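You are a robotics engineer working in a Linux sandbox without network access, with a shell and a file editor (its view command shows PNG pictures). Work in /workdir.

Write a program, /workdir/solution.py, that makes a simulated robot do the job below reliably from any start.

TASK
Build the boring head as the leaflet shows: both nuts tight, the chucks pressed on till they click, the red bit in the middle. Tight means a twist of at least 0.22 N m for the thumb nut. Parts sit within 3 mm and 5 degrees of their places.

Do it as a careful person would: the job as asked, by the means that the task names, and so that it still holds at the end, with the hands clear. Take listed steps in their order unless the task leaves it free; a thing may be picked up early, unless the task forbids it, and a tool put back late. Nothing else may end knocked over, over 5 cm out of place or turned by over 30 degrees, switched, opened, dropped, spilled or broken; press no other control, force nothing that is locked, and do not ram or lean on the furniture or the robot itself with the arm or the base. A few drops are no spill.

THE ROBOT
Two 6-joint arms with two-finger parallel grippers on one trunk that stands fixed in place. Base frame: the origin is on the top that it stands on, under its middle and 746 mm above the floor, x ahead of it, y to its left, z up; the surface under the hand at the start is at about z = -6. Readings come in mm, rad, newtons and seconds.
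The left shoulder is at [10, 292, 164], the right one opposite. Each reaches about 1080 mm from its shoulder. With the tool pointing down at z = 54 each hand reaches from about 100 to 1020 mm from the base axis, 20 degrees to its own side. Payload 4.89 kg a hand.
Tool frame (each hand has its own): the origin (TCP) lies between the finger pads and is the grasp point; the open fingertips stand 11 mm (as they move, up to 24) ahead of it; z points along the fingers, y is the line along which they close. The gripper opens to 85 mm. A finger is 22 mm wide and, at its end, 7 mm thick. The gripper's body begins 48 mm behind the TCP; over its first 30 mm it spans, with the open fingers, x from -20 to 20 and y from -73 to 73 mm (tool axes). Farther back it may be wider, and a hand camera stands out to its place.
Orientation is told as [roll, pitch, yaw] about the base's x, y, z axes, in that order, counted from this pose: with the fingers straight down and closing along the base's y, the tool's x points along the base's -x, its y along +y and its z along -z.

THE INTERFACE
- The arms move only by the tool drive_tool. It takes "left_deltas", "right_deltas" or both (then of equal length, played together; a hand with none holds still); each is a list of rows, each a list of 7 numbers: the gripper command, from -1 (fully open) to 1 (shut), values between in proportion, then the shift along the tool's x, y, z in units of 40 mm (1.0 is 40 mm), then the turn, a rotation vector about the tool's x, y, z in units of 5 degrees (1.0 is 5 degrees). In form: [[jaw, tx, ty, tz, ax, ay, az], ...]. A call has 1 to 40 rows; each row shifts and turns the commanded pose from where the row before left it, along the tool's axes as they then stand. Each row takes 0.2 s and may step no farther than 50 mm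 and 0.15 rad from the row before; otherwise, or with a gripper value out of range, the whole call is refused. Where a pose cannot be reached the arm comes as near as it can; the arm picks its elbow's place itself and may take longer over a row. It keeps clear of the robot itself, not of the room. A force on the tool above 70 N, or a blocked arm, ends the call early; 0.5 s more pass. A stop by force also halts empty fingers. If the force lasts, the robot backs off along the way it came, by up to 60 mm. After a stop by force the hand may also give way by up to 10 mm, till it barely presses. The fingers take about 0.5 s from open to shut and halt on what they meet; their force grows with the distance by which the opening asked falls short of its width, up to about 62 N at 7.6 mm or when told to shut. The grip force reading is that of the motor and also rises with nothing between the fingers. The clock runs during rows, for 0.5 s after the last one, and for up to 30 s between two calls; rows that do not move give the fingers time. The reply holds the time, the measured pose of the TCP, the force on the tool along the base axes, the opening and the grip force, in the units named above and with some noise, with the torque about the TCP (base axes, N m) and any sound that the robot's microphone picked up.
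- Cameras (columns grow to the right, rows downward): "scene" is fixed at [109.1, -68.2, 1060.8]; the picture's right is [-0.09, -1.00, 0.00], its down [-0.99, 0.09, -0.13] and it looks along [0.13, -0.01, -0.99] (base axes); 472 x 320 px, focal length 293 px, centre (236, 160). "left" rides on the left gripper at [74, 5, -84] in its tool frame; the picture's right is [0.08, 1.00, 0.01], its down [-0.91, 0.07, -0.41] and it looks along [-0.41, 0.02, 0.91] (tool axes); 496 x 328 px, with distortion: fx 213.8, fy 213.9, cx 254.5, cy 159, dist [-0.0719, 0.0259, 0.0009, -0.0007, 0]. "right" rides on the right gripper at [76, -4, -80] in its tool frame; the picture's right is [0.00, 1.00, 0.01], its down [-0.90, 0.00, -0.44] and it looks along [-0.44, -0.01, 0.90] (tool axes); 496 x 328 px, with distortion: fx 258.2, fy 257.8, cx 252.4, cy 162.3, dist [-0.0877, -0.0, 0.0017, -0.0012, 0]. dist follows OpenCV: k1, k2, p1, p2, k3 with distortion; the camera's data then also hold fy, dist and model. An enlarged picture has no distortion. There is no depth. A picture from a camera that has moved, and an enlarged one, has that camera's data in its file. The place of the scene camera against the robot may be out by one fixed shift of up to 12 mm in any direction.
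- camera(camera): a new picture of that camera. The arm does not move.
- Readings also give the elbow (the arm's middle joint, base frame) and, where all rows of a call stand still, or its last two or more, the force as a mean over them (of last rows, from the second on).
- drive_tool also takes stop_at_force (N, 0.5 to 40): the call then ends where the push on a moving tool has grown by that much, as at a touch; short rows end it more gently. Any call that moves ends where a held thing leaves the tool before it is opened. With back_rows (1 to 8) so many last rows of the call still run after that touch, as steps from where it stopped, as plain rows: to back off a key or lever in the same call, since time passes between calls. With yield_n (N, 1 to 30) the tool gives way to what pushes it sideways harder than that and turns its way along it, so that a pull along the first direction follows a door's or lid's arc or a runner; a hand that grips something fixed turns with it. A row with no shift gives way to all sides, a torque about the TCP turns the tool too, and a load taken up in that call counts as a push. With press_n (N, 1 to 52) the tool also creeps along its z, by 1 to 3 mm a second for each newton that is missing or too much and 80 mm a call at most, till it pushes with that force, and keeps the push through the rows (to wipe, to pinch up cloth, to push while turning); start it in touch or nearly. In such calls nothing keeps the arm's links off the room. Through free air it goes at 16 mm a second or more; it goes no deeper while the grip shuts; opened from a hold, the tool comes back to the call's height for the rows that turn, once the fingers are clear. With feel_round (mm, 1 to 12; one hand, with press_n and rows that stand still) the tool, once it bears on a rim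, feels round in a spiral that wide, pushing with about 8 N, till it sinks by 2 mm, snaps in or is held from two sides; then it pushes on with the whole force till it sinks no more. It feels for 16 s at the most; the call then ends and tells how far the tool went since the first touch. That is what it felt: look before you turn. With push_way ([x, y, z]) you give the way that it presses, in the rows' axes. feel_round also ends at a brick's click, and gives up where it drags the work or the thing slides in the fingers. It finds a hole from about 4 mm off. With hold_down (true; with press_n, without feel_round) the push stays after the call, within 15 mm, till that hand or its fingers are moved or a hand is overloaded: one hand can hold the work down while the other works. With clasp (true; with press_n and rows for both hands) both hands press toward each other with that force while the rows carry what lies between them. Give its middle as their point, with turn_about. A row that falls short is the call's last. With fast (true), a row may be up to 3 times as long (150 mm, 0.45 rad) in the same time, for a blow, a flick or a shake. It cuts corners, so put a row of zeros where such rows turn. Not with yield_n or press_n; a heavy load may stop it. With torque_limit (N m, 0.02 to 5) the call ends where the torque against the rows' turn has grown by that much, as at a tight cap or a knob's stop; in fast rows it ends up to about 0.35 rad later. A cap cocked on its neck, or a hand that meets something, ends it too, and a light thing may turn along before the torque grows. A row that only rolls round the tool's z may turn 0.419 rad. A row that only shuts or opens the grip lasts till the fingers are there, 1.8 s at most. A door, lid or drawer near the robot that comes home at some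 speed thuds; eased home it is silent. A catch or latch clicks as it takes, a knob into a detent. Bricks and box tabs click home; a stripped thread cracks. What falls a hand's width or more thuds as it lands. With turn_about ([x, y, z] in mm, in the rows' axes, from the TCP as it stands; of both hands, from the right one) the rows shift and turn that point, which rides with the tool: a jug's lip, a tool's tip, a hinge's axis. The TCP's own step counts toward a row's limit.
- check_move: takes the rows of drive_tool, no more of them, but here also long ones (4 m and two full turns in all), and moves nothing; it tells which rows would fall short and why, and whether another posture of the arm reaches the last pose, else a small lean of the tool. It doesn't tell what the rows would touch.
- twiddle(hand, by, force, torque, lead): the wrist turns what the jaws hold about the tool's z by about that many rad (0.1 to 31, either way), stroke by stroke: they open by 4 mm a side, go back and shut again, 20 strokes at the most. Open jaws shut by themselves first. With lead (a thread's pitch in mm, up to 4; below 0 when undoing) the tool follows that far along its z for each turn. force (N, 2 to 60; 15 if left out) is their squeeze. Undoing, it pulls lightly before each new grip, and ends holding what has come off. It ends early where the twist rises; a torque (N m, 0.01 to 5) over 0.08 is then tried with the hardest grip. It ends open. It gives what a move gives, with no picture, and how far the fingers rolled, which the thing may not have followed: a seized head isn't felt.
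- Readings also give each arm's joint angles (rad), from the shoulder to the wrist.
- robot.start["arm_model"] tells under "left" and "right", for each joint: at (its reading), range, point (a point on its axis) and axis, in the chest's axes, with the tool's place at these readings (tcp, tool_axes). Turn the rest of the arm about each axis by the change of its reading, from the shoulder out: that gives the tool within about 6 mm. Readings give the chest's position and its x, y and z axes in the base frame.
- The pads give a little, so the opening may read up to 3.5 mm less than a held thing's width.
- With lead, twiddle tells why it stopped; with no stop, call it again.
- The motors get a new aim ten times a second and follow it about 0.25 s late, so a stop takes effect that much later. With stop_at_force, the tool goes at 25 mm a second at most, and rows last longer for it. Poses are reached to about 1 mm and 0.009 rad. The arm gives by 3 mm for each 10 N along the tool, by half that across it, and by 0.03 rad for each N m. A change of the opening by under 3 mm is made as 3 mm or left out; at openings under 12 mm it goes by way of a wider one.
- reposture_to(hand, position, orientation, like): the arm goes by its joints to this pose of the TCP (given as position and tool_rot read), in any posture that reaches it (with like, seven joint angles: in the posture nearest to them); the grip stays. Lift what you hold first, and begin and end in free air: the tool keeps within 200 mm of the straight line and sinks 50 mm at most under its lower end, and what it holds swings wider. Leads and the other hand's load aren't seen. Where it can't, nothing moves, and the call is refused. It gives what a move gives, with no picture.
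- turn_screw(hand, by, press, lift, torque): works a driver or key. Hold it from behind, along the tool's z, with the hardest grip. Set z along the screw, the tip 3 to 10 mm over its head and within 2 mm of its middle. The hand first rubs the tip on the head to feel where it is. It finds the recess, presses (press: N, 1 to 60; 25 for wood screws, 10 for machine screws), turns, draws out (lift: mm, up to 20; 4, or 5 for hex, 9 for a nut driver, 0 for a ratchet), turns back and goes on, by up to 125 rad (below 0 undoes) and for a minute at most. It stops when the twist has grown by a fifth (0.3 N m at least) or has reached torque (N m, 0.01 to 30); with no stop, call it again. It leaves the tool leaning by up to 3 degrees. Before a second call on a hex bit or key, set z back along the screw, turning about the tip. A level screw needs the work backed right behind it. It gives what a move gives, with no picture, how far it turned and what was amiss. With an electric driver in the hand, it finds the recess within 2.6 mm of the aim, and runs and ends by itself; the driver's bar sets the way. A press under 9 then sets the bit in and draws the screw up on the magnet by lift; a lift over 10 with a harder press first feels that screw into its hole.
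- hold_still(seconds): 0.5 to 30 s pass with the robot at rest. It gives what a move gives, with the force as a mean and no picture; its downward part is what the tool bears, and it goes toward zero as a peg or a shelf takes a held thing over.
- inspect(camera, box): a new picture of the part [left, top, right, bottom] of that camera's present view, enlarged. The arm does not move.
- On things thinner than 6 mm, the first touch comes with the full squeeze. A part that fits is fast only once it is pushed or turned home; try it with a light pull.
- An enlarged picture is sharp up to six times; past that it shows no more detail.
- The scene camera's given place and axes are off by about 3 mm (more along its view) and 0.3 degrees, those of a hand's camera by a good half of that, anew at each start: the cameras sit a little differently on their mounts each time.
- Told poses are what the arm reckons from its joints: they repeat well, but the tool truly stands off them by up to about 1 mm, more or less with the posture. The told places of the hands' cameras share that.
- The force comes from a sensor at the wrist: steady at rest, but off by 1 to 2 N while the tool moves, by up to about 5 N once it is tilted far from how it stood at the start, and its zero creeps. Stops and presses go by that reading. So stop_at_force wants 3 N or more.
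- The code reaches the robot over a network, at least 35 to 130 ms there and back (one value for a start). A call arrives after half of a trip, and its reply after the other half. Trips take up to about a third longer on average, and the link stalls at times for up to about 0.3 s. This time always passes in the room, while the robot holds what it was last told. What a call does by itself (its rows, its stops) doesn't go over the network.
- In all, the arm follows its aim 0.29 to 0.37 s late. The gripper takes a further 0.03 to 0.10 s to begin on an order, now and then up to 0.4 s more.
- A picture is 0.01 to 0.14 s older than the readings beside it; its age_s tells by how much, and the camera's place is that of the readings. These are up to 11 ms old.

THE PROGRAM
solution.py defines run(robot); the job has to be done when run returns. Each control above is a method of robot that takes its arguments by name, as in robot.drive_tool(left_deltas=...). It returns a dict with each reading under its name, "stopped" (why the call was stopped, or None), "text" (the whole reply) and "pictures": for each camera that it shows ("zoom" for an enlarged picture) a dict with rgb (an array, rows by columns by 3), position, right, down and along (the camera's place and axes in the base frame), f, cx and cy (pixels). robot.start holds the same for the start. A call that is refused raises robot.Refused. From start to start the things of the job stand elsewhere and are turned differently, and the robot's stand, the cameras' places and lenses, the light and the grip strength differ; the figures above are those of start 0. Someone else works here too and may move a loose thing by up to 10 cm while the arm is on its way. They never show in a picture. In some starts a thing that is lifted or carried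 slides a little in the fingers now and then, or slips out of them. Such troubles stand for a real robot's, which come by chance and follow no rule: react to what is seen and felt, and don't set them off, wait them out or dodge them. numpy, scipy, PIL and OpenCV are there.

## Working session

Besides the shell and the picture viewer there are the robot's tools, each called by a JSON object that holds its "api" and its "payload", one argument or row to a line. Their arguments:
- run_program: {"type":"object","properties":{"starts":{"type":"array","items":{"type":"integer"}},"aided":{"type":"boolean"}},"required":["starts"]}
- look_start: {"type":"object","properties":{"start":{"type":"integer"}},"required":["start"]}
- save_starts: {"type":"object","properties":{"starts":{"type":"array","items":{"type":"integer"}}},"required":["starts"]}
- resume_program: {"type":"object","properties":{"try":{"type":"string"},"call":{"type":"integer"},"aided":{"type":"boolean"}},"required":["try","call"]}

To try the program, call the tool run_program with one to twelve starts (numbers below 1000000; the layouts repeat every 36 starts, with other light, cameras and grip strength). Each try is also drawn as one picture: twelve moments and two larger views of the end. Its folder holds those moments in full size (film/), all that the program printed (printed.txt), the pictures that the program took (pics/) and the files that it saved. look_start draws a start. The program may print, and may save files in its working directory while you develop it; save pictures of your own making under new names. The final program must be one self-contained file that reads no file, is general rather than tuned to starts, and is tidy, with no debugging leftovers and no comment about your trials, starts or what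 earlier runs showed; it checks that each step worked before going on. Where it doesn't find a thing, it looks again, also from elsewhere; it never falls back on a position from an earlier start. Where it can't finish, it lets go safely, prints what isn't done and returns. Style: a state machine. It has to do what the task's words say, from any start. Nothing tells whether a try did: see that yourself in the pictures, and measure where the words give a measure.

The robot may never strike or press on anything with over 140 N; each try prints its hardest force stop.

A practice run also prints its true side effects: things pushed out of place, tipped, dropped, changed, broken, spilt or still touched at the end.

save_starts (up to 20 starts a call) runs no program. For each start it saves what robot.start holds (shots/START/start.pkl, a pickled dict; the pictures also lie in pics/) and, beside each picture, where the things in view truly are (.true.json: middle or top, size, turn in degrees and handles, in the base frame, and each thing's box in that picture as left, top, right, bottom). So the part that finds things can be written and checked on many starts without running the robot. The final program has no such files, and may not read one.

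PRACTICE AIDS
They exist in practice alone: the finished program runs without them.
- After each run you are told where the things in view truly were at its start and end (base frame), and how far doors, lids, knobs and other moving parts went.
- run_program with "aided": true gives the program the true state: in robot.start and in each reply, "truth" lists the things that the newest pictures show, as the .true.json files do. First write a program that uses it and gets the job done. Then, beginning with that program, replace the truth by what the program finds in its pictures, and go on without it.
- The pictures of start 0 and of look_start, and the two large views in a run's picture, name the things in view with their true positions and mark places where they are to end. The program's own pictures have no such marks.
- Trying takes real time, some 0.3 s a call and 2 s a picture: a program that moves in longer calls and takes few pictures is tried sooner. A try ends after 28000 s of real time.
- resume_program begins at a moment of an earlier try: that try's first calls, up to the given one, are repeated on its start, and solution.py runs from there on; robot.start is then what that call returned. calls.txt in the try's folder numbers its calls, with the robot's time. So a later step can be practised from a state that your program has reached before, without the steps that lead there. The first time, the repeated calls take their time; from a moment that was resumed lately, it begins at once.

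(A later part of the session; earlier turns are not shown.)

```bash
cd /workdir; cat src/60_job.py
```

```text
# ---------------------------------------------------------------- the job

SURVEY_POINTS = ((330, 350), (130, 130), (400, 40))
# The hand's turn in degrees, the point looked at along the housing, and the camera's distance.
HOUSING_VIEWS = ((-135, 0, 250), (-90, -50, 170), (-30, 0, 180), (30, 0, 250), (90, 50, 170), (135, 0, 180))
MOST_SETBACKS, MOST_SEARCHES, MOST_STEPS = 12, 4, 500


class State(Enum):
    SURVEY = auto()
    CALIBRATE = auto()
    CHOOSE = auto()
    SEARCH = auto()
    PEER = auto()
    EXAMINE = auto()
    APPROACH = auto()
    PICK = auto()
    LAY_DOWN = auto()
    INSERT = auto()
    FASTEN = auto()
    CHECK = auto()
    RECOVER = auto()
    FINISH = auto()
    END = auto()


class Job:
    """The state machine: the method named like a state does its work and returns the next state."""

    def __init__(self, robot):
        self.robot, self.scene = robot, Scene()
        self.arms = left, right = Arm(robot, "left", 1), Arm(robot, "right", -1)
        left.other, right.other, self.arm = right, left, left
        self.part, self.plan, self.views, self.lost_at = None, None, [], None
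        self.setbacks, self.steps, self.searches = 0, 0, 0
        self.moved_aside, self.peered_under = [], []

    def run(self):
        state = State.SURVEY
        while state is not State.END:
            self.steps += 1
            if self.steps > MOST_STEPS or self.setbacks > MOST_SETBACKS:
                state = State.FINISH
            try:
                state = getattr(self, state.name.lower())()
            except (Setback, self.robot.Refused) as trouble:
                print(f"{state.name}: {trouble}")
                self.setbacks += 1
                state = State.END if state is State.FINISH else State.RECOVER
        for seat in self.scene.todo:
            print(f"Not done: the {seat.kind.name} at {seat.x * self.scene.scale:+.0f} mm along the housing.")

    @property
    def seat(self):
        return self.scene.todo[0]

    @property
    def housing(self):
        return self.scene.of(HOUSING)[0]

    def space(self):
        return Space(self.arm, self.scene, self.part if self.arm.load else None)

    def on_seat(self, height):
        return self.housing.out([self.seat.x, 0, height])

    def seat_poses(self):
        """The poses in which the part would be at home; a gear's teeth must meet its neighbour's gaps."""
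        if self.part.kind is not self.seat.kind:
            return []
        home, yaw = self.on_seat(self.seat.home), self.housing.pose.yaw
        for gear in self.scene.seated:
            if self.part.kind in GEARED and gear.kind in GEARED and norm(gear.pose.p - home) < 60:
                yaw = 2 * self.housing.pose.yaw - gear.pose.yaw + TOOTH / 2
        return [Pose(home, attitude(yaw + spin)) for spin in np.arange(0, 2 * np.pi, self.part.kind.period or 15 * DEG)]

    def park(self, arm, *points):
        space = Space(arm, self.scene)
        pose = space.parking(*points)
        return norm(pose.p - arm.pose.p) < 10 or space.reach([Aim(pose, pose)])

    def engage(self, arm, *points):
        """Makes an arm the working one and parks the other, if it can so that it leaves the points free."""
        self.arm, other = arm, arm.other
        if not (self.park(other, *points) or self.park(arm) and self.park(other, *points) or self.park(other)):
            raise Setback(f"there is no way to park the {other.name} arm")

    def prospect(self, arm):
        """A cost for fetching the part with an arm."""
        part = self.part
        parked = Space(arm.other, self.scene).parking(part.middle, self.on_seat(0))
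        plans = Space(arm, self.scene, other_at=parked).plans(part, self.seat_poses())
        return (plans[0].cost if plans else 99) + norm(part.middle - arm.shoulder) / 100 + 2 * (arm is not self.arm)

    def face(self, point, distance, vantages=VANTAGES):
        """Turns a camera on the point: that of the nearer arm, or else the other's."""
        for arm in sorted(self.arms, key=lambda arm: norm(point - arm.shoulder) - 200 * (arm is self.arm)):
            self.engage(arm, point)
            if self.space().face(point, distance, vantages):
                return True
        return False

    def come_over(self, point, height, opening):
        """Brings the upright fingers over a point; returns the tool's pose for their tips at the point."""
        arm, space = self.arm, self.space()
        yaws = arm.pose.yaw + np.arange(0, 360, 15) * DEG
        tools = [Pose(point + fingertip(opening) * Z, tool_axes(yaw)) for yaw in yaws]
        tools = space.handiest(tools, opening, 12)
        aim = space.reach(Aim(tool, tool.shifted(height * Z), opening or arm.asked) for tool in tools[:6])
        if not aim:
            raise Setback("there is no way to the housing")
        return aim.tool

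    def touch(self, point, force=0, shaft=0):
        """Sets the shut fingers on a level face near the point and presses; returns how far over the point it lies.

        Where a shaft of some length stands on the face, the fingers come open and hold it straight.
        """
        arm, opening = self.arm, 24 if shaft else 0
        tool = self.come_over(point, shaft + 24, opening)
        arm.grip(opening)
        if not arm.feel(tool.shifted(-7 * Z), step=3):
            raise Setback("the fingers felt nothing where a face was expected")
        if force:
            arm.grip(0)
            arm.press(force)
        height = arm.pose.p[2] - tool.p[2]
        arm.grip(opening)
        arm.rise(shaft + HOVER)
        return height

    def study(self, part, vantages=VANTAGES):
        """Close pictures of a part from two sides."""
        views, eye = [], None
        while len(views) < 2 and self.space().face(part.middle, 160 + 0.6 * part.radius, vantages, eye):
            views.append(self.arm.look(part.middle, part.radius + 22))
            eye = views[0].camera.p
        if not views:
            raise Setback(f"there is no place from which to see the {part.kind.name}")
        return views

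    def is_on_seat(self, part, height):
        """Whether the part stands upright on the seat's axis, with its foot under the height."""
        x, y, z = part.pose.p - self.on_seat(height)
        return part.kind is self.seat.kind and np.hypot(x, y) < 2.5 and z < 0 and part.pose.tilt < 6 * DEG

    def hover(self):
        """Brings the open hand over the best grasp of the part that it can get to, and returns that plan or None."""
        space = self.space()
        return space.reach(space.plans(self.part, self.seat_poses())[:60])

    def doubt(self, part):
        """Starts a search around a part that is gone or may have been misread."""
        self.scene.doubt(part)
        self.scene.unseen |= self.scene.cells_near(part.middle, 160)
        self.lost_at = part.middle
        return State.SEARCH

    # ------------------------------------------------------------ states

    def survey(self):
        """Looks over the whole table from high up for the large things."""
        for arm in self.arms:
            arm.rise(max(0, 400 - arm.pose.p[2]))
        for arm, (x, y) in product(self.arms[::-1], SURVEY_POINTS):
            self.engage(arm)
            if self.space().face(np.array([x + 40 * self.setbacks, y * arm.side, 0]), 450):
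                self.views += arm.look_around()
        self.scene.find_housing(self.views)
        if not self.scene.of(HOUSING):
            raise Setback("the housing is not to be seen")
        self.scene.find_large(self.views)
        self.lost_at = self.housing.middle
        return State.CALIBRATE

    def calibrate(self):
        """Sees the housing from all sides and touches it: that fixes its place and the camera's mount."""
        arm, scene, views = self.arm.other if self.arm.calibrated else self.arm, self.scene, []
        self.engage(arm)
        for yaw, x, distance in HOUSING_VIEWS:
            space, point = self.space(), self.housing.out([x, 0, BLOCK_TOP])
            tool = space.vantage(point, distance, heading(point - arm.shoulder) + yaw * DEG, 0, 20 * DEG)
            if space.reach([Aim(tool, tool)]):
                views.append(arm.look(point, 0.48 * distance))
        others = scene.besides(self.housing)
        seen = self.housing.at(self.housing.pose)
        freedom = slack((4, 4, 4), scale=0 if arm.other.calibrated else 0.02)
        fit(seen, views, freedom, (6, 4, 3, 2, 1.5), others, arm=arm)
        if len(views) < 3 or seen.score < LIKELY:
            raise Setback("the housing could not be measured")
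        self.views += views[::3]
        point = seen.out([20, 0, BLOCK_TOP])
        error = self.touch(point)
        seen.pose = seen.pose.shifted(error * Z)
        arm.mount[2] -= error
        arm.calibrated = True
        if not arm.other.calibrated:
            self.housing.pose, self.housing.scale, self.housing.score = seen.pose, seen.scale, 1.0
            scene.table, scene.scale = seen.pose.p[2], seen.scale
            return State.CALIBRATE
        arm.offset = self.housing.pose.p - seen.pose.p
        arm.pose = arm.pose.shifted(arm.offset)
        for thing in others:
            thing.pose = Pose([*thing.pose.p[:2], scene.table], thing.pose.R)
            thing.scale = thing.scale if thing.kind is LEAFLET else scene.scale
            fit(thing, self.views, slack((4, 4, 0.3)), (5, 3, 2), scene.besides(thing))
        scene.find_large(self.views)
        scene.find_small(self.views, 10)
        return State.CHOOSE

    def choose(self):
        """Picks the part for the next seat, first of all one that lies on it, or a neighbour that is in its way."""
        if not self.scene.todo:
            return State.FINISH
        parts = [t for t in self.scene.loose(self.seat.kind) if t.score > SURE or self.searches]
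        if not parts or any(map(self.scene.lacks, [*GRIPS, BOARD])) and self.scene.blind_spot(self.lost_at) is not None:
            return State.SEARCH
        parts = [t for t in parts if gap_between(t, t.at(Pose(self.on_seat(self.seat.caught)))) < 3] or parts
        self.part = min(parts, key=lambda t: (t.troubles // 2, t.score <= SURE, norm(t.middle - self.arm.pose.p)))
        if self.part.troubles > 3 and self.part not in self.scene.doubted:
            return self.doubt(self.part)
        if self.part.troubles > 1:
            for other in self.scene.loose(BEARING, SPINDLE, COVER, NUT, CHUCK):
                if other not in [self.part, *self.moved_aside] and gap_between(other, self.part) < 22:
                    self.moved_aside.append(other)
                    self.part = other
                    break
        return State.EXAMINE

    def search(self):
        """Looks for missing parts: closely at doubtful ones, then where it has not looked, at last under the gears."""
        scene, point = self.scene, self.scene.blind_spot(self.lost_at)
        gears = [t for t in scene.loose(SPINDLE) if t not in self.peered_under and scene.lacks(BEARING)]
        least = LIKELY if point is None and not gears else PROMISING
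        leads = [t for t in scene.loose(*GRIPS) if least < t.score <= SURE and t not in scene.doubted]
        if leads:
            self.part = part = max(leads, key=lambda t: t.score)
            part.score = 0.0
            if part.troubles < 2 and self.face(part.middle, 180):
                scene.confirm(part, self.study(part))
            if part.score <= SURE:
                scene.doubt(part)
        elif point is not None:
            scene.unseen &= ~scene.cells_near(point, 60)
            if self.face(point, 340 - 40 * self.searches):
                views = self.arm.look_around()
                scene.find_large(views)
                scene.find_small(views, 16, scene.cells_near(point, 180 if self.searches else np.inf))
        elif gears:
            self.part = gears[0]
            return State.PEER
        else:
            self.searches += 1
            self.peered_under, scene.doubted, scene.unseen = [], [], scene.top.copy()
        return State.CHOOSE if self.searches < MOST_SEARCHES else State.FINISH

    def peer(self):
        """Looks under a gear from low down, since a missing bearing may sit on the spindle already."""
        self.peered_under.append(self.part)
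        if self.face(self.part.middle, 180, LOW_VANTAGES):
            self.scene.find_bearing_on(self.part, self.study(self.part, LOW_VANTAGES))
        return State.CHOOSE

    def examine(self):
        """Chooses the arm for the part and measures it closely; a part that is on its seat already stays there."""
        part, troubles = self.part, self.part.troubles
        prospects = {arm: self.prospect(arm) for arm in self.arms}
        arms = [arm for arm in sorted(self.arms, key=prospects.get) if prospects[arm] < min(prospects.values()) + 50]
        self.engage(arms[troubles % len(arms)], part.middle, self.on_seat(0))
        self.views, self.arm.clicked = self.study(part), False
        self.scene.confirm(part, self.views)
        if part.score <= (LIKELY if part in self.scene.doubted else SURE):
            return self.doubt(part)
        stays = self.is_on_seat(part, self.seat.caught) and (troubles % 3 or part.kind is NUT)
        return State.FASTEN if stays else State.APPROACH

    def approach(self):
        """Goes over the part and measures it once more from there."""
        part, before, plan = self.part, self.part.middle, self.hover()
        if plan:
            self.views.append(self.arm.look(part.middle, part.radius + 12))
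            self.scene.confirm(part, self.views)
            if part.score <= LIKELY:
                return self.doubt(part)
            shift = part.middle - before
            plan = self.hover() or norm(shift) < 1.5 and plan._replace(tool=plan.tool.shifted(shift))
        if not plan:
            raise Setback(f"the {self.arm.name} hand has no way to take the {part.kind.name}")
        self.plan = plan
        return State.PICK

    def pick(self):
        """Takes the part, checks its width between the fingers and lifts it."""
        arm, part, plan = self.arm, self.part, self.plan
        arm.feel(plan.tool.shifted(-plan.grip.feel * Z), force=5, step=4)
        if arm.pose.p[2] > plan.tool.p[2] + 3:
            raise Setback(f"the fingers met something over the {part.kind.name}")
        arm.grip(0)
        if not -4 < arm.opening - plan.load.width < 2.5:
            raise Setback(f"the fingers shut to {arm.opening:.1f} mm, which is not the {part.kind.name}'s width")
        miss = arm.pose.inv() * plan.tool
        arm.load = plan.load._replace(hold=Pose(miss.p * (X + Z), turn(rotvec(miss.R) * Y)) * plan.load.hold)
        self.searches, self.scene.doubted = 0, [t for t in self.scene.doubted if t is not part]
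        arm.move(plan.hover)
        self.space().withdraw(self.scene.table + CRUISE_FLOOR - part.surface(8)[:, 2].min())
        return State.INSERT if plan.direct else State.LAY_DOWN

    def lay_down(self):
        """Sets the held part on a free spot, so that it can be taken again in a better way."""
        arm, part, space = self.arm, self.part, self.space()
        spots = list(space.free_spots(part))
        goals = chain((goal for _, goal in space.set_downs(arm.load, arm.pose, spots)),
                      (arm.load.tool_for(part.resting(spot).pose) for spot in spots))
        aim = space.reach(Aim(goal, goal.shifted(30 * Z), arm.load.width) for goal in goals)
        if not aim:
            raise Setback(f"there is no place to lay the {part.kind.name}")
        arm.feel(aim.tool.shifted(-6 * Z), step=3)
        arm.grip(min(WIDE_OPEN, arm.load.width + 16))
        part.laid_at.append(part.middle)
        self.space().withdraw(HOVER + 15)
        return State.CHOOSE

    def insert(self):
        """Lowers the held part onto its seat by touch, and lets go once it is caught there."""
        arm, part, seat, space = self.arm, self.part, self.seat, self.space()
        entry, caught, home = (self.on_seat(height)[2] for height in (seat.entry, seat.caught, seat.home))
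        goals = space.seatings(arm.load, self.seat_poses())
        aim = space.reach(Aim(goal, goal.shifted((entry - home + 22) * Z), arm.load.width) for goal in goals)
        if not aim:
            return State.LAY_DOWN
        arm.move(aim.hover.shifted(-10 * Z))
        arm.feel(aim.tool.shifted(-3 * Z), force=7)
        for search in (0, 3, 5):
            if part.pose.p[2] > caught and search:
                arm.press(8, feel_round=search)
            if part.pose.p[2] > caught:
                self.wiggle()
                arm.feel(arm.pose.shifted((home - 3 - part.pose.p[2]) * Z), force=10)
        if part.pose.p[2] > caught:
            raise Setback(f"the {part.kind.name} stands {part.pose.p[2] - home:.1f} mm over its seat")
        if part.pose.p[2] > home + 1.2 and part.kind not in (NUT, WASHER):
            arm.press(22)
        arm.grip(arm.load.width + 9)
        arm.rise(part.pose.p[2] + part.height + fingertip(0) + 24 - arm.pose.p[2])
        return State.FASTEN

    def wiggle(self):
        """Turns the held part to and fro about its axis under a light push."""
        angles = np.sin(np.linspace(0, 2 * np.pi, 24)) * (0.5 if self.part.kind.large else 10) * DEG
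        self.arm.press(10, [self.arm.pose.spun(self.part.pose.p, angle) for angle in angles])

    def fasten(self):
        """Screws a nut down, or presses a push fit till it has clicked or is felt to be home."""
        part, seat = self.part, self.seat
        if part.kind is NUT:
            self.tighten()
        elif seat.face and not (part.kind is CHUCK and self.arm.clicked):
            face, shaft = self.on_seat(seat.home + seat.face), round(part.height - seat.face * part.scale)
            if not any(abs(self.touch(face, FIRM_PUSH, shaft)) < limit for limit in (0.8, 1.2, 1.8)):
                raise Setback(f"the {part.kind.name} does not go home")
        return State.CHECK

    def tighten(self):
        """Turns the nut till it has borne the full twist twice running, down on its washer."""
        arm, nut, grip, lead = self.arm, self.part, GRIPS[NUT][0], THREAD_PITCH * self.scene.scale
        rim = self.on_seat(self.housing.into(nut.pose.p)[2] + grip.height + 1)
        arm.feel(self.come_over(rim, 24, grip.width + 12), step=4)
        down, borne = self.on_seat(self.seat.home + grip.height + 4)[2] + fingertip(grip.width), 0
        for _ in range(9):
            arm.twiddle(3 if borne else 31, 0.01 if borne else lead, torque=NUT_TORQUE)
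            borne = borne + 1 if "rose to the torque" in arm.stopped else 0
            if borne == 2 and arm.pose.p[2] < down:
                return
            if borne == 2:
                arm.twiddle(-4, -lead)
                borne = 0
        raise Setback("the nut does not come tight")

    def check(self):
        """Looks whether the part is at home: from where the hand is, and in doubt from two more sides."""
        arm, part, scene = self.arm, self.part, self.scene
        home = part.at(Pose(self.on_seat(self.seat.home), attitude(part.pose.yaw)))
        arm.rise(max(0, home.pose.p[2] + part.height + fingertip(0) + HOVER - arm.pose.p[2]))
        arm.grip(max(arm.asked, 60))
        views = [arm.look(home.middle, part.radius + 12)]
        seen = fit(home.at(home.pose), views, slack((0.5, 0.5, 2)), (4, 2, 1.5), scene.besides(part))
        if seen.score < SURE or norm(seen.middle - home.middle) > 2:
            seen = fit(seen, self.study(home), slack((2, 2, 3)), (4, 3, 2, 1.5), scene.besides(part))
        if seen.score < LIKELY or norm(seen.middle - home.middle) > 2.8:
            raise Setback(f"the {part.kind.name} is not seen in its place")
        part.pose, part.score = Pose(home.pose.p, seen.pose.R), 1.0
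        scene.seated.append(part)
        print(f"The {part.kind.name} at {scene.todo.pop(0).x * scene.scale:+.0f} mm is seated.")
        self.setbacks = self.steps = 0
        return State.CHOOSE

    def recover(self):
        """Frees the hand and lifts it; a part that is still held is tried once more and then laid down."""
        arm, part = self.arm, self.part
        if not arm.load:
            arm.grip(min(WIDE_OPEN, arm.opening + 10))
            if part in self.scene.loose(*GRIPS):
                part.troubles += 1
                self.let_fall(part)
        self.space().withdraw(min(self.scene.table + 230 - arm.pose.p[2], 80))
        if arm.load:
            return State.INSERT if self.setbacks % 2 else State.LAY_DOWN
        if all(arm.calibrated for arm in self.arms):
            return State.CHOOSE
        return State.CALIBRATE if self.scene.of(HOUSING) else State.SURVEY

    def let_fall(self, part):
        """Supposes a part that was last known in the air to have dropped onto its seat or onto what lies below."""
        seat, ground = self.seat, self.scene.ground(part.middle[None])[0]
        if self.is_on_seat(part, seat.entry + 100):
            part.pose = Pose(self.on_seat(max(seat.home, seat.caught - 4)), part.pose.R)
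        elif part.surface(8)[:, 2].min() > ground + 10:
            part.pose = part.resting(np.r_[part.middle[:2], ground]).pose

    def finish(self):
        arm = self.arm
        if arm.load:
            arm.feel(arm.pose.shifted((self.scene.table - arm.pose.p[2]) * Z), step=4)
        arm.grip(min(WIDE_OPEN, arm.opening + 10))
        self.space().withdraw(self.scene.table + 230 - arm.pose.p[2])
        self.park(arm)
        return State.END


def run(robot):
    Job(robot).run()
```

```bash
cd /workdir; cat runs/033_start126/printed.txt | cut -c1-200 | sed -n 150,260p | grep -v "LACKS" ; tail -5 runs/033_start126/printed.txt | cut -c1-200
```

```text
547s #381 >RECOVER r spindle in its bearing
550s #384 >EXAMINE r spindle in its bearing
   plans 32 1.7s 2.4 (10, 30, 0, 0) o24 True
   plans 32 2.0s 1.2 (10, 30, 0, 0) o24 True
   confirm spindle in its bearing 0.77 [282.7  48.6  49.3] t0 y9 moved [ 1.8  2.8 -1.8] 
562s #392 >APPROACH r spindle in its bearing
   plans 32 1.9s 1.1 (10, 30, 0, 0) o24 True
   confirm spindle in its bearing 0.77 [282.8  48.6  49.8] t0 y9 moved [ 0.  -0.   0.5] 
   plans 32 1.7s 1.1 (10, 30, 0, 0) o24 True
   PLAN 1 (10, 30, 0, 0) o24 lean0 skew0
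572s #397 >PICK r spindle in its bearing
  #398 dr stop_5 p[283.5  48.4  73.2] F[0 0 0] o24.0  
578s #400 >INSERT r spindle in its bearing
  #404 dr stop_7 p[282.4  46.2  73.5] F[-1  0  4] o10.0  
   foot-home spindle in its bearing [ 0.6  0.9 -0.4]
586s #406 >FASTEN r spindle in its bearing
  #410 dr stop_4 p[281.3  45.1  65.6] F[0 0 1] o23.5 TOUCH 
  #412 dr press52 p[283.   47.2  65.8] F[ 0 -1 53] o10.0  
   touch -1.07
  #418 dr stop_4 p[281.3  46.1  65.8] F[0 0 1] o23.5 TOUCH 
  #420 dr press52 p[282.2  47.8  65.9] F[-4 -2 53] o10.0  
   touch -0.97
619s #422 >CHECK r spindle in its bearing
   fit check spindle in its bearing 0.20 [280.7  46.6  51.3] t0 y10 moved [-0.3  0.8  0.9]
   fit check spindle in its bearing 0.15 [281.   47.1  51.1] t0 y8 moved [ 0.3  0.5 -0.2]
CHECK: the spindle in its bearing is not seen in its place
626s #431 >RECOVER r spindle in its bearing
628s #434 >EXAMINE r spindle in its bearing
   plans 32 1.5s 1.6 (10, 30, 0, 0) o24 True
   plans 32 1.8s 1.2 (10, 30, 0, 0) o24 True
   confirm spindle in its bearing 0.78 [287.3  51.2  50.6] t0 y8 moved [ 6.3  5.6 -0.5] 
646s #442 >APPROACH l spindle in its bearing
   plans 32 1.8s 1.1 (10, 30, 0, 0) o24 True
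   confirm spindle in its bearing 0.80 [287.3  51.2  50.2] t0 y8 moved [ 0.1 -0.  -0.4] 
   plans 32 1.8s 1.1 (10, 30, 0, 0) o24 True
   PLAN 1 (10, 30, 0, 0) o24 lean0 skew0
656s #447 >PICK l spindle in its bearing
  #448 dr stop_5 p[287.1  50.4  72.2] F[1 1 1] o24.5  
662s #450 >INSERT l spindle in its bearing
  #454 dr stop_7 p[281.4  45.6  72. ] F[0 1 1] o10.0 TOUCH 
   foot-home spindle in its bearing [ 0.7 -0.  -0.5]
670s #456 >FASTEN l spindle in its bearing
  #460 dr stop_4 p[281.5  45.8  65.2] F[0 0 1] o23.5 TOUCH 
  #462 dr press52 p[283.3  43.6  65.4] F[ 0  0 52] o10.0  
   touch -0.77
686s #464 >CHECK l spindle in its bearing
   fit check spindle in its bearing 0.65 [281.7  43.1  55. ] t0 y8 moved [ 0.7 -2.6  4.5]
   fit check spindle in its bearing 0.79 [284.2  42.6  50.2] t0 y8 moved [ 2.5 -0.6 -4.8]
CHECK: the spindle in its bearing is not seen in its place
692s #473 >RECOVER l spindle in its bearing
DOUBT:  spindle in its bearing 0.80 [280.9  45.7  51.1] t0 y8
695s #476 >SEARCH l spindle in its bearing
698s #482 >SEARCH l spindle in its bearing
715s #488 >EXAMINE l spindle in its bearing
   plans 16 0.5s 1.3 (10, 30, 0, 0) o24 True
   plans 16 0.6s 1.6 (10, 30, 0, 0) o24 True
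   confirm spindle in its bearing 0.79 [284.1  42.6  50.1] t0 y8 moved [ 0.7  0.5 -5.8] 
740s #494 >APPROACH l spindle in its bearing
   plans 16 0.5s 1.1 (10, 30, 0, 0) o24 True
   confirm spindle in its bearing 0.80 [284.1  42.6  50.1] t0 y8 moved [ 0.  0. -0.] 
   plans 16 0.5s 1.1 (10, 30, 0, 0) o24 True
   PLAN 1 (10, 30, 0, 0) o24 lean0 skew0
748s #499 >PICK l spindle in its bearing
  #500 dr stop_5 p[284.1  42.8  72.9] F[0 0 2] o24.5  
754s #502 >INSERT l spindle in its bearing
  #506 dr stop_7 p[281.7  44.4  72.9] F[0 1 4] o10.0  
   foot-home spindle in its bearing [ 0.9 -1.1 -0.6]
762s #508 >FASTEN l spindle in its bearing
  #512 dr stop_4 p[281.7  44.9  65.2] F[0 0 1] o23.5 TOUCH 
  #514 dr press52 p[283.1  43.2  65.3] F[ 0  0 52] o10.0  
   touch -0.87
  #520 dr stop_4 p[281.   44.6  65.1] F[0 0 2] o23.5 TOUCH 
  #522 dr press52 p[282.6  44.5  65.4] F[-3  2 53] o10.0  
   touch -0.77
796s #524 >CHECK l spindle in its bearing
   fit check spindle in its bearing 0.27 [281.4  46.   49.4] t0 y5 moved [ 0.3  0.3 -1.1]
   fit check spindle in its bearing 0.18 [281.6  46.5  49.2] t0 y3 moved [ 0.2  0.5 -0.2]
CHECK: the spindle in its bearing is not seen in its place
803s #533 >RECOVER l spindle in its bearing
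806s #536 >EXAMINE l spindle in its bearing
   plans 16 0.5s 1.3 (10, 30, 0, 0) o24 True
   plans 16 0.5s 1.6 (10, 30, 0, 0) o24 True
   confirm spindle in its bearing 0.77 [285.4  38.6  50.4] t0 y9 moved [ 4.5 -7.  -0.6] 
821s #544 >APPROACH r spindle in its bearing
   plans 16 0.5s 1.1 (10, 30, 0, 0) o24 True
   confirm spindle in its bearing 0.78 [285.5  38.6  50.1] t0 y9 moved [ 0.   0.  -0.3] 
   plans 16 0.5s 1.1 (10, 30, 0, 0) o24 True
   PLAN 1 (10, 30, 0, 0) o24 lean0 skew0
828s #549 >PICK r spindle in its bearing
  #550 dr stop_5 p[285.8  38.7  72.7] F[0 0 0] o24.5  
835s #552 >INSERT r spindle in its bearing
  #556 dr stop_7 p[282.1  46.1  72.7] F[-1  0  5] o10.0  
   foot-home spindle in its bearing [ 0.7  0.7 -0.5]
843s #558 >FASTEN r spindle in its bearing
  #562 dr stop_4 p[281.3  45.9  65.6] F[0 0 0] o23.5 TOUCH 
  #564 dr press52 p[283.6  48.   65.9] F[-1  1 51] o10.0  
   touch -0.97
  #570 dr stop_4 p[281.6  45.8  65.6] F[0 0 1] o23.5 TOUCH 
  #572 dr press52 p[283.1  47.1  65.8] F[-2 -1 48] o10.0  
   touch -1.07
875s #574 >CHECK r spindle in its bearing
   fit check spindle in its bearing 0.21 [281.2  45.2  47.9] t0 y6 moved [ 0.2 -0.6 -2.6]
   fit check spindle in its bearing 0.13 [279.6  45.   49.2] t0 y7 moved [-1.6 -0.1  1.4]
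CHECK: the spindle in its bearing is not seen in its place
882s #583 >RECOVER r spindle in its bearing
884s #586 >EXAMINE r spindle in its bearing
   plans 32 1.6s 1.6 (10, 30, 0, 0) o24 True
   plans 32 1.6s 1.2 (10, 30, 0, 0) o24 True
   confirm spindle in its bearing 0.77 [287.2  52.4  50.2] t0 y7 moved [ 6.2  6.7 -0.8] 
```

```bash
cd /workdir; cat src/00_head.py src/10_geometry.py src/20_models.py src/22_tables.py
```

```text
"""Builds the three-spindle boring head.

The hand cameras find each part by fitting its model to the edges in their pictures.
A state machine then fetches the parts in the leaflet's order, seats each by touch and
checks it before it goes on. Lengths are in mm, angles in rad and forces in N.
"""

from enum import Enum, auto
from functools import lru_cache
from itertools import chain, compress, islice, product, takewhile, tee
from typing import NamedTuple

import cv2
import numpy as np
from numpy.linalg import norm


# ---------------------------------------------------------------- geometry

X, Y, Z = np.eye(3)
DEG = np.pi / 180
TEETH = 16
TOOTH = 2 * np.pi / TEETH


def unit(v):
    v = np.asarray(v, float)
    return v / np.maximum(norm(v, axis=-1, keepdims=True), 1e-9)


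def turn(axis, angle=1.0):
    return cv2.Rodrigues(np.asarray(axis, float) * angle)[0]


def rotvec(R):
    return cv2.Rodrigues(R)[0].ravel()


def cross(a, b):
    return np.array([a[1] * b[2] - a[2] * b[1], a[2] * b[0] - a[0] * b[2], a[0] * b[1] - a[1] * b[0]])


def angle_between(a, b):
    return float(np.arctan2(norm(cross(a, b)), a @ b))


def swing(a, b):
    """The least rotation that takes direction a to direction b."""
    return turn(unit(cross(a, b)), angle_between(a, b))


def wrap(a, period=2 * np.pi):
    return (a + period / 2) % period - period / 2


def heading(v):
    return float(np.arctan2(v[1], v[0]))


def ramp(value, low, high):
    return np.clip((value - low) / (high - low), 0, 1)


def circle(radius, z=0.0, count=8):
    t = np.arange(count) * 2 * np.pi / count
    return np.c_[radius * np.cos(t), radius * np.sin(t), np.full(count, z)]


def attitude(yaw, tilt=0.0):
    return turn(Z, yaw) @ turn(Y, tilt)


def tool_axes(yaw, pitch=0.0, roll=0.0):
    """Fingers down, leant sideways by roll, about the closing line by pitch, then turned by yaw."""
    return attitude(yaw, pitch) @ turn(X, roll) @ np.diag([-1.0, 1.0, -1.0])


class Pose:
    def __init__(self, p=(0, 0, 0), R=np.eye(3)):
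        self.p, self.R = np.array(p, float), np.array(R, float)

    def __mul__(self, other):
        return Pose(self.p + self.R @ other.p, self.R @ other.R)

    def inv(self):
        return Pose(-self.R.T @ self.p, self.R.T)

    def out(self, points):
        return np.asarray(points, float) @ self.R.T + self.p

    def into(self, points):
        return (np.asarray(points, float) - self.p) @ self.R

    def shifted(self, d):
        return Pose(self.p + d, self.R)

    def spun(self, centre, angle):
        """Turned about the upright line through the centre."""
        return Pose(centre, turn(Z, angle)) * self.shifted(-centre)

    def steps_to(self, goal, shift, twist):
        """Poses along the straight way to the goal, no farther apart than shift and twist."""
        d, r = goal.p - self.p, rotvec(goal.R @ self.R.T)
        count = int(max(norm(d) / shift, norm(r) / twist)) + 1
        return [Pose(self.p + d * k / count, turn(r, k / count) @ self.R) for k in range(1, count + 1)]

    @property
    def z(self):
        return self.R[:, 2]

    @property
    def tilt(self):
        return angle_between(self.z, Z)

    @property
    def yaw(self):
        return heading(self.R[:, 0])


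def through(corners, shift, twist):
    """Poses from each corner to the next."""
    legs = [(a, b) for a, b in zip(corners, corners[1:]) if norm(a.p - b.p) + 100 * norm(a.R - b.R) > 0.1]
    return [pose for a, b in legs for pose in a.steps_to(b, shift, twist)] or corners[-1:]


def dotted(lines):
    """Rows of point and tangent along straight lines."""
    rows = [np.zeros((0, 6))]
    for start, end in np.array(lines, float):
        length = norm(end - start)
        count = int(min(length / 1.5, 16 + length / 15))
        if count:
            points = start + np.outer((np.arange(count) + 0.5) / count, end - start)
            rows.append(np.hstack([points, np.broadcast_to((end - start) / length, points.shape)]))
    return np.vstack(rows)


class Solid(NamedTuple):
    """An upright box (half sizes a, b), tube or gear (radius a); without height, a line on a face."""
    form: str
    a: float
    b: float
    z0: float
    z1: float
    x: float = 0.0
    y: float = 0.0

    @property
    def middle(self):
        return np.array([self.x, self.y, (self.z0 + self.z1) / 2])

    @property
    def half(self):
        return np.array([self.a, self.b, (self.z1 - self.z0) / 2])

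    def distance(self, points):
        x, y, z = np.abs(points - self.middle).T
        across = [x - self.a, y - self.b] if self.form == "box" else [np.hypot(x, y) - self.a]
        gaps = np.array(across + [z - self.half[2]])
        return norm(np.maximum(gaps, 0), axis=0) + np.minimum(gaps.max(0), 0)

    def hides(self, points, eye, grow):
        o, d = points - self.middle, eye - points + 1e-9
        half = self.half * ([0.85, 0.85, 1] if self.form == "gear" else 1) + grow
        near, far = (-o - half * np.sign(d)) / d, (-o + half * np.sign(d)) / d
        if self.form != "box":
            a, b = (d[:, :2] ** 2).sum(1), (o[:, :2] * d[:, :2]).sum(1)
            root = np.sqrt(np.maximum(b * b - a * ((o[:, :2] ** 2).sum(1) - half[0] ** 2), 0))
            near[:, :2], far[:, :2] = ((-b - root) / a)[:, None], ((-b + root) / a)[:, None]
        return np.maximum(near.max(1), 0) < np.minimum(far.min(1), 1)

    @lru_cache(None)
    def creases(self):
        """Rows of point and tangent along the sharp edges."""
        centre, levels = np.array([self.x, self.y, 0.0]), {self.z0, self.z1}
        if self.form == "tube":
            radial = circle(1, count=int(min(4 * self.a, 48)))
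            return np.vstack([np.c_[centre + self.a * radial + Z * z, np.cross(Z, radial)] for z in levels])
        if self.form == "gear":
            teeth = [turn(Z, (k + 0.5) * TOOTH) for k in range(TEETH)]
            tooth = [([0.775 * self.a, side * 0.086 * self.a, z], [self.a, side * 0.035 * self.a, z])
                     for side in (-1, 1) for z in levels] + [([self.a, 0, self.z0 + 1.5], [self.a, 0, self.z1 - 1.5])]
            return dotted(np.concatenate([np.array(tooth) @ R.T for R in teeth]))
        corners = centre + self.half * [[-1, -1, 0], [1, -1, 0], [1, 1, 0], [-1, 1, 0]]
        return dotted([(corners[k] + Z * z, corners[k - 1] + Z * z) for k in range(4) for z in levels]
                      + [(c + Z * self.z0, c + Z * self.z1) for c in corners])

    def outline(self, eye):
        """The sharp edges and, of a tube, the two sides as the eye sees them."""
        rows, centre = self.creases(), np.array([self.x, self.y, 0.0])
        away = norm((eye - centre)[:2])
        if self.form == "gear":
            return rows[np.abs(rows[:, 2] - (self.z0 if eye[2] > self.middle[2] else self.z1)) > 0.1]
        if self.form == "tube" and self.z1 > self.z0 and away > 1.2 * self.a:
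            bearings = heading(eye - centre) + np.array([-1, 1]) * np.arccos(self.a / away)
            sides = [centre + self.a * turn(Z, bearing) @ X for bearing in bearings]
            return np.vstack([rows, dotted([(c + Z * self.z0, c + Z * self.z1) for c in sides])])
        return rows

    @lru_cache(1024)
    def surface(self, step):
        """Points all over the faces."""
        ticks = [np.linspace(-1, 1, int(2 * h / step) + 2) for h in self.half]
        points = np.stack(np.meshgrid(*ticks), -1).reshape(-1, 3)
        points = points[np.abs(points).max(1) == 1]
        if self.form != "box":
            points[:, :2] = unit(points[:, :2]) * np.abs(points[:, :2]).max(1, keepdims=True)
        return self.middle + points * self.half


def box(length, width, z0, z1=None, x=0.0, y=0.0):
    return Solid("box", length / 2, width / 2, z0, z0 if z1 is None else z1, x, y)


def tube(diameter, z0, z1=None, x=0.0, y=0.0):
    return Solid("tube", diameter / 2, diameter / 2, z0, z0 if z1 is None else z1, x, y)


@lru_cache(1024)
def bounds(solids):
    """The middle and the half sizes of a box around the solids."""
    low = np.min([s.middle - s.half for s in solids], axis=0)
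    high = np.max([s.middle + s.half for s in solids], axis=0)
    return (low + high) / 2, (high - low) / 2


class Body:
    """Solids at a pose."""

    def __init__(self, pose, solids, scale=1.0):
        self.pose, self.solids, self.scale = pose, tuple(solids), scale
        self.filled = [s for s in solids if s.z1 > s.z0]

    def out(self, points):
        return self.pose.out(np.asarray(points) * self.scale)

    def into(self, points):
        return self.pose.into(points) / self.scale

    @property
    def middle(self):
        return self.out(bounds(self.solids)[0])

    @property
    def radius(self):
        return norm(bounds(self.solids)[1]) * self.scale

    @property
    def height(self):
        return max(s.z1 for s in self.solids) * self.scale

    def surface(self, step):
        return self.out(np.vstack([s.surface(step) for s in self.filled]))

    def distance(self, points, limit=30.0):
        """How far each point lies from the body; all beyond the limit count as far away."""
        local, (middle, half) = self.into(points), bounds(self.solids)
        near = (np.abs(local - middle) - half).max(1) * self.scale < limit
        result = np.full(len(local), 999.0)
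        if near.any():
            result[near] = np.min([s.distance(local[near]) for s in self.filled], axis=0) * self.scale
        return result

    def hides(self, points, eye, grow=-0.25):
        """Which of the points the body hides from the eye."""
        rays, toward = points - eye, self.middle - eye
        share = np.clip(rays @ toward / (rays ** 2).sum(1), 0, 1)
        hidden = norm(toward - rays * share[:, None], axis=1) < self.radius + 2 * abs(grow)
        if hidden.any():
            local, local_eye = self.into(points[hidden]), self.into(eye)
            hidden[hidden] = np.any([s.hides(local, local_eye, grow) for s in self.filled], axis=0)
        return hidden


# ---------------------------------------------------------------- the things of the job

SPINDLES_AT, STUDS_AT = (-40, 0, 40), (-88, 88)
BITS_AT, RIBS_AT = (-90, -50, -10), (40, 85)


class Kind:
    """A sort of thing at its nominal size, with its foot at the origin and its axis along z.

    paint is the colour that it shows at the mark's points and as far as spread around them,
    when it is seen at a slant to its axis that lies between the two slants.
    rests are the tilts at which it can lie, the handiest first.
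    period is the turn about its axis after which it looks the same, 0 for a round thing.
    """

    def __init__(self, name, solids, paint, mark, spread, rests=(0,), period=0.0, slants=(0, 180)):
        self.name, self.solids, self.paint, self.spread, self.period = name, tuple(solids), paint, spread, period
        self.mark, self.rests, self.slants = np.array(mark, float), np.array(rests) * DEG, np.array(slants) * DEG
        self.large = solids[0].form == "box"


def bit_kind(name, paint):
    solids = [tube(10, 0, 24), tube(10, 24, 30), tube(6.4, 30, 63), tube(7.8, 63, 66), tube(1, 66, 70)]
    return Kind(name, solids, paint, [Z * z for z in range(28, 56, 4)], 6, (91,), slants=(12, 168))


def wood_kind(name, details):
    mark = list(product(range(-96, 97, 16), (-15, 15), [20]))
    return Kind(name, [box(220, 60, 0, 20)] + details, "wood", mark, 16, period=np.pi)


HOUSING = Kind("housing",
               [box(260, 90, 0, 6), box(200, 56, 6, 30)] + [tube(26.8, 30, x=x) for x in SPINDLES_AT]
               + [tube(8, 30, 79, x) for x in STUDS_AT] + [tube(6, 80, x=x) for x in STUDS_AT],
               "dark",
               [(x, y, 6) for x in range(-120, 121, 12) for y in range(-36, 37, 12) if abs(x) > 100 or abs(y) > 28],
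               9, period=np.pi)
COVER = Kind("cover",
             [box(200, 56, 0, 30), box(130, 49, 0)] + [tube(d, 30, x=x) for x in SPINDLES_AT for d in (10.9, 16.6)]
             + [tube(8.7, z, x=x) for x in STUDS_AT for z in (0, 30)],
             "yellow", np.vstack([circle(6.9, 30) + X * x for x in SPINDLES_AT]), 4, (0, 90, 180), np.pi, (0, 70))
COVER_BODY = Kind("cover's body", COVER.solids[:1], "bluish", list(product(range(-80, 81, 16), [0], [15])), 24)
RACK = wood_kind("rack", [box(6, 40, 20, 27, x) for x in RIBS_AT] + [tube(10.6, 20, x=x) for x in BITS_AT])
BOARD = wood_kind("board", [])
LEAFLET = Kind("leaflet",
               [box(300, 420, -1, 0, -150), box(63.4, 183, 0, None, -45.5, 99.5), box(39.5, 141, 0, None, -45.5, 99.5)]
               + [tube(14.5, 0, None, -45.5, 99.5 + 0.705 * y) for y in SPINDLES_AT],
               "dark", list(product((-20, -45, -71), range(20, 181, 20), [0])), 16, (60,), 2 * np.pi)
BEARING = Kind("bearing", [tube(26, 0, 12)] + [tube(d, z) for d in (10.4, 13.8, 22.4) for z in (0, 12)],
               "red", circle(9, 12), 4, (0, 90), slants=(0, 70))
SPINDLE = Kind("spindle",
               [tube(10, 2.5, 10.8), tube(14.4, 10.8, 13), Solid("gear", 22.1, 22.1, 13, 22.4), tube(10, 22.4, 60),
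                tube(7.4, 0), tube(7.4, 63)],
               "yellow", circle(16, 18), 5, (0, 37, 113), TOOTH)
MOUNTED = Kind("spindle in its bearing", BEARING.solids[:1] + SPINDLE.solids[2:],
               "yellow", SPINDLE.mark, 5, (0, 55, 113), TOOTH)
BEARING_WALL = Kind("bearing's wall", BEARING.solids[:1], "edgy", circle(13), 0)
GEARED = SPINDLE, MOUNTED
WASHER = Kind("washer", [tube(21.5, 0.2, 3.8), tube(8.9, 0), tube(8.9, 4)],
              "edgy", circle(11, 4), 7, (0, 20, 37, 90), slants=(0, 76))
NUT = Kind("nut", [tube(16, 0, 6), tube(29.3, 6, 16), tube(8.7, 0), tube(8.7, 16)],
           "dark", circle(9, 12), 6, (0, 90, 180))
CHUCK = Kind("chuck", [tube(21, 0, 14), tube(18, 14, 46), tube(10.4, 0), tube(10.4, 46)],
             "dark", circle(5, 7), 4, (0, 93, 180), slants=(40, 140))
BITS = RED_BIT, BLACK_BIT = bit_kind("red bit", "red"), bit_kind("black bit", "dark")


def stable(kind, tilt):
    """Whether a part stays at that tilt on the bare table."""
    upright = tilt < 10 * DEG
    return not upright if kind in BITS else upright or tilt > 80 * DEG or kind is not WASHER


class Thing(Body):
    """A thing of some kind where it is believed to be; score tells how well the pictures bore that out."""

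    def __init__(self, kind, pose, scale):
        super().__init__(pose, kind.solids, scale)
        self.kind, self.score, self.troubles, self.laid_at = kind, 0.0, 0, []

    def at(self, pose):
        return Thing(self.kind, pose, self.scale)

    def resting(self, point):
        """Turned as it is, with its mark over the point and its lowest edge at the point's height."""
        shift = point - self.out(self.kind.mark.mean(0))
        shift[2] = point[2] - min(self.out(s.creases()[:, :3])[:, 2].min() for s in self.solids)
        return self.at(self.pose.shifted(shift))


class Grip(NamedTuple):
    """A way to hold a part, in its nominal measures.

    The fingers point at its axis at a height, leant from it by so many degrees, and end beyond it.
    They may stand aside along the tool's x, be rolled about its z, and feel on for what lies under the part.
    """
    width: float
    height: float
    lean: float = 0
    beyond: float = 0
    cost: float = 0
    aside: float = 0
    roll: float = 0
    feel: float = 0


SPINDLE_GRIPS = [Grip(10, 30), Grip(10, 44, cost=2), Grip(10, 38, 15, 4, 3), Grip(10, 42, 30, 6, 5),
                 Grip(10, 45, 45, 6, 7), Grip(10, 48, 55, 5, 8), Grip(10, 44, 75, 2, 9), Grip(10, 43, 98, 4, 10),
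                 Grip(44, 18, 113, 7, 12)]
BIT_GRIPS = [Grip(7.6, 38), Grip(7.6, 42, 20, 4, 4), Grip(7.6, 44, 45, -6.3, 8, feel=2),
             Grip(10, 26, 90, 3.4, 10, feel=2), Grip(10, 2, 90, 3.4, 11, feel=2), Grip(7.6, 66, 90, 2.4, 12, feel=2),
             Grip(10, 20, 65, -1.3, 13, feel=2), Grip(10, 20, 115, -1.3, 13, feel=2),
             Grip(10, 14, 135, -6.3, 14, feel=2), Grip(70, 35, 90, 3.4, 14, roll=90),
             Grip(70, 35, 90, 3.4, 15, aside=7, roll=90)]
GRIPS = {
    BEARING: [Grip(26, 5), Grip(26, 7.6, cost=3), Grip(26, 4.5, 15, cost=5), Grip(26, 13.9, 30, 8, 7),
              Grip(26, 13.4, 45, 5.7, 9), Grip(26, 8, 55, 3, 10, aside=5), Grip(26, 6, 90, 7, 10),
              Grip(12, 6, 90, 4, 12, roll=90)],
    SPINDLE: SPINDLE_GRIPS,
    MOUNTED: SPINDLE_GRIPS,
    COVER: [Grip(56, 8), Grip(56, 8, cost=3, aside=20), Grip(56, 22, cost=4), Grip(56, 12, 20, cost=5),
            Grip(56, 26, cost=7), Grip(56, 26, cost=8, aside=20), Grip(56, 8, cost=9, aside=60),
            Grip(56, 15, 45, 3, 9), Grip(56, 15, 135, 3, 10), Grip(30, 15, 90, -22, 12, roll=90)],
    WASHER: [Grip(22, 1.1, feel=2), Grip(22, 1.1, cost=3, aside=6, feel=2),
             Grip(22, 4, 15, 2, 6, aside=7, feel=3), Grip(22, 4.5, 25, 2, 10, aside=7, feel=3),
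             Grip(22, 3.8, 35, 2, 12, aside=9, feel=3), Grip(22, 2, 45, 5, 13, aside=4),
             Grip(22, 2, 90, 6, 14), Grip(22, 3.8, 45, 2, 15, aside=9, feel=3), Grip(4, 2, 90, 5, 16, roll=90)],
    NUT: [Grip(29.3, 6), Grip(29.3, 9.5, cost=3), Grip(29.3, 7, 15, cost=4), Grip(29.3, 8, 30, cost=6),
          Grip(29.3, 13, 45, 5, 8), Grip(29.3, 1.4, 135, 7.5, 8), Grip(29.3, 14, 55, 4, 10),
          Grip(29.3, 11, 90, 7, 10), Grip(29.3, 13.5, 180, cost=10), Grip(16, 8, 90, 4, 12, roll=90)],
    CHUCK: [Grip(18, 20), Grip(18, 24, 20, 2, 3), Grip(18, 24, 46, -0.5, 4), Grip(18, 36, 46, -0.5, 7),
            Grip(18, 30, 90, 7, 8), Grip(18, 28, 65, 3, 9), Grip(21, 4, 90, 7, 9), Grip(18, 43, 90, 7, 9),
            Grip(18, 30, 90, 2.2, 10), Grip(18, 34, 115, 3, 10), Grip(21, 8, 115, 4, 10), Grip(18, 41, 65, 3, 10),
            Grip(18, 36, 135, -1, 11), Grip(21, 12, 135, 1, 11), Grip(21, -3, 90, 4, 11), Grip(18, 49, 90, 4, 11),
            Grip(46, 23, 90, 7, 12, roll=90), Grip(46, 23, 90, 7, 13, aside=6, roll=90),
            Grip(46, 23, 90, 1.5, 14, roll=90), Grip(46, 23, 90, 5, 15, aside=11, roll=90)],
    RED_BIT: BIT_GRIPS,
    BLACK_BIT: BIT_GRIPS,
}


class Seat(NamedTuple):
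    """A part's place: x along the housing, and the nominal heights of its foot over the housing's foot.

    At entry it meets what it goes on, below caught it can only be on it, and at home it is seated.
    A push fit has a face, that far over its foot, on which it is pressed home.
    """
    kind: Kind
    x: float
    entry: float
    caught: float
    home: float
    face: float = 0


SEATS = ([Seat(BEARING, x, 30, 28.6, 24, 12) for x in SPINDLES_AT]
         + [Seat(SPINDLE, x, 36, 33.6, 24.6, 23.6) for x in SPINDLES_AT[::-1]]
         + [Seat(COVER, 0, 87.6, 35, 30)]
         + [Seat(WASHER, x, 80, 64, 60) for x in STUDS_AT]
         + [Seat(NUT, x, 80, 76, 64) for x in STUDS_AT]
         + [Seat(CHUCK, x, 87.6, 74, 65.6, 46) for x in SPINDLES_AT]
         + [Seat(RED_BIT if x == 0 else BLACK_BIT, x, 111.6, 98, 92.2) for x in SPINDLES_AT])
MOUNTED_SEAT = Seat(MOUNTED, 0, 30.6, 29.2, 24.6, 23.6)
BLOCK_TOP, RACK_HOLE_FLOOR = 30.0, 4.5
THREAD_PITCH, NUT_TORQUE, FIRM_PUSH = 1.25, 0.32, 52
```

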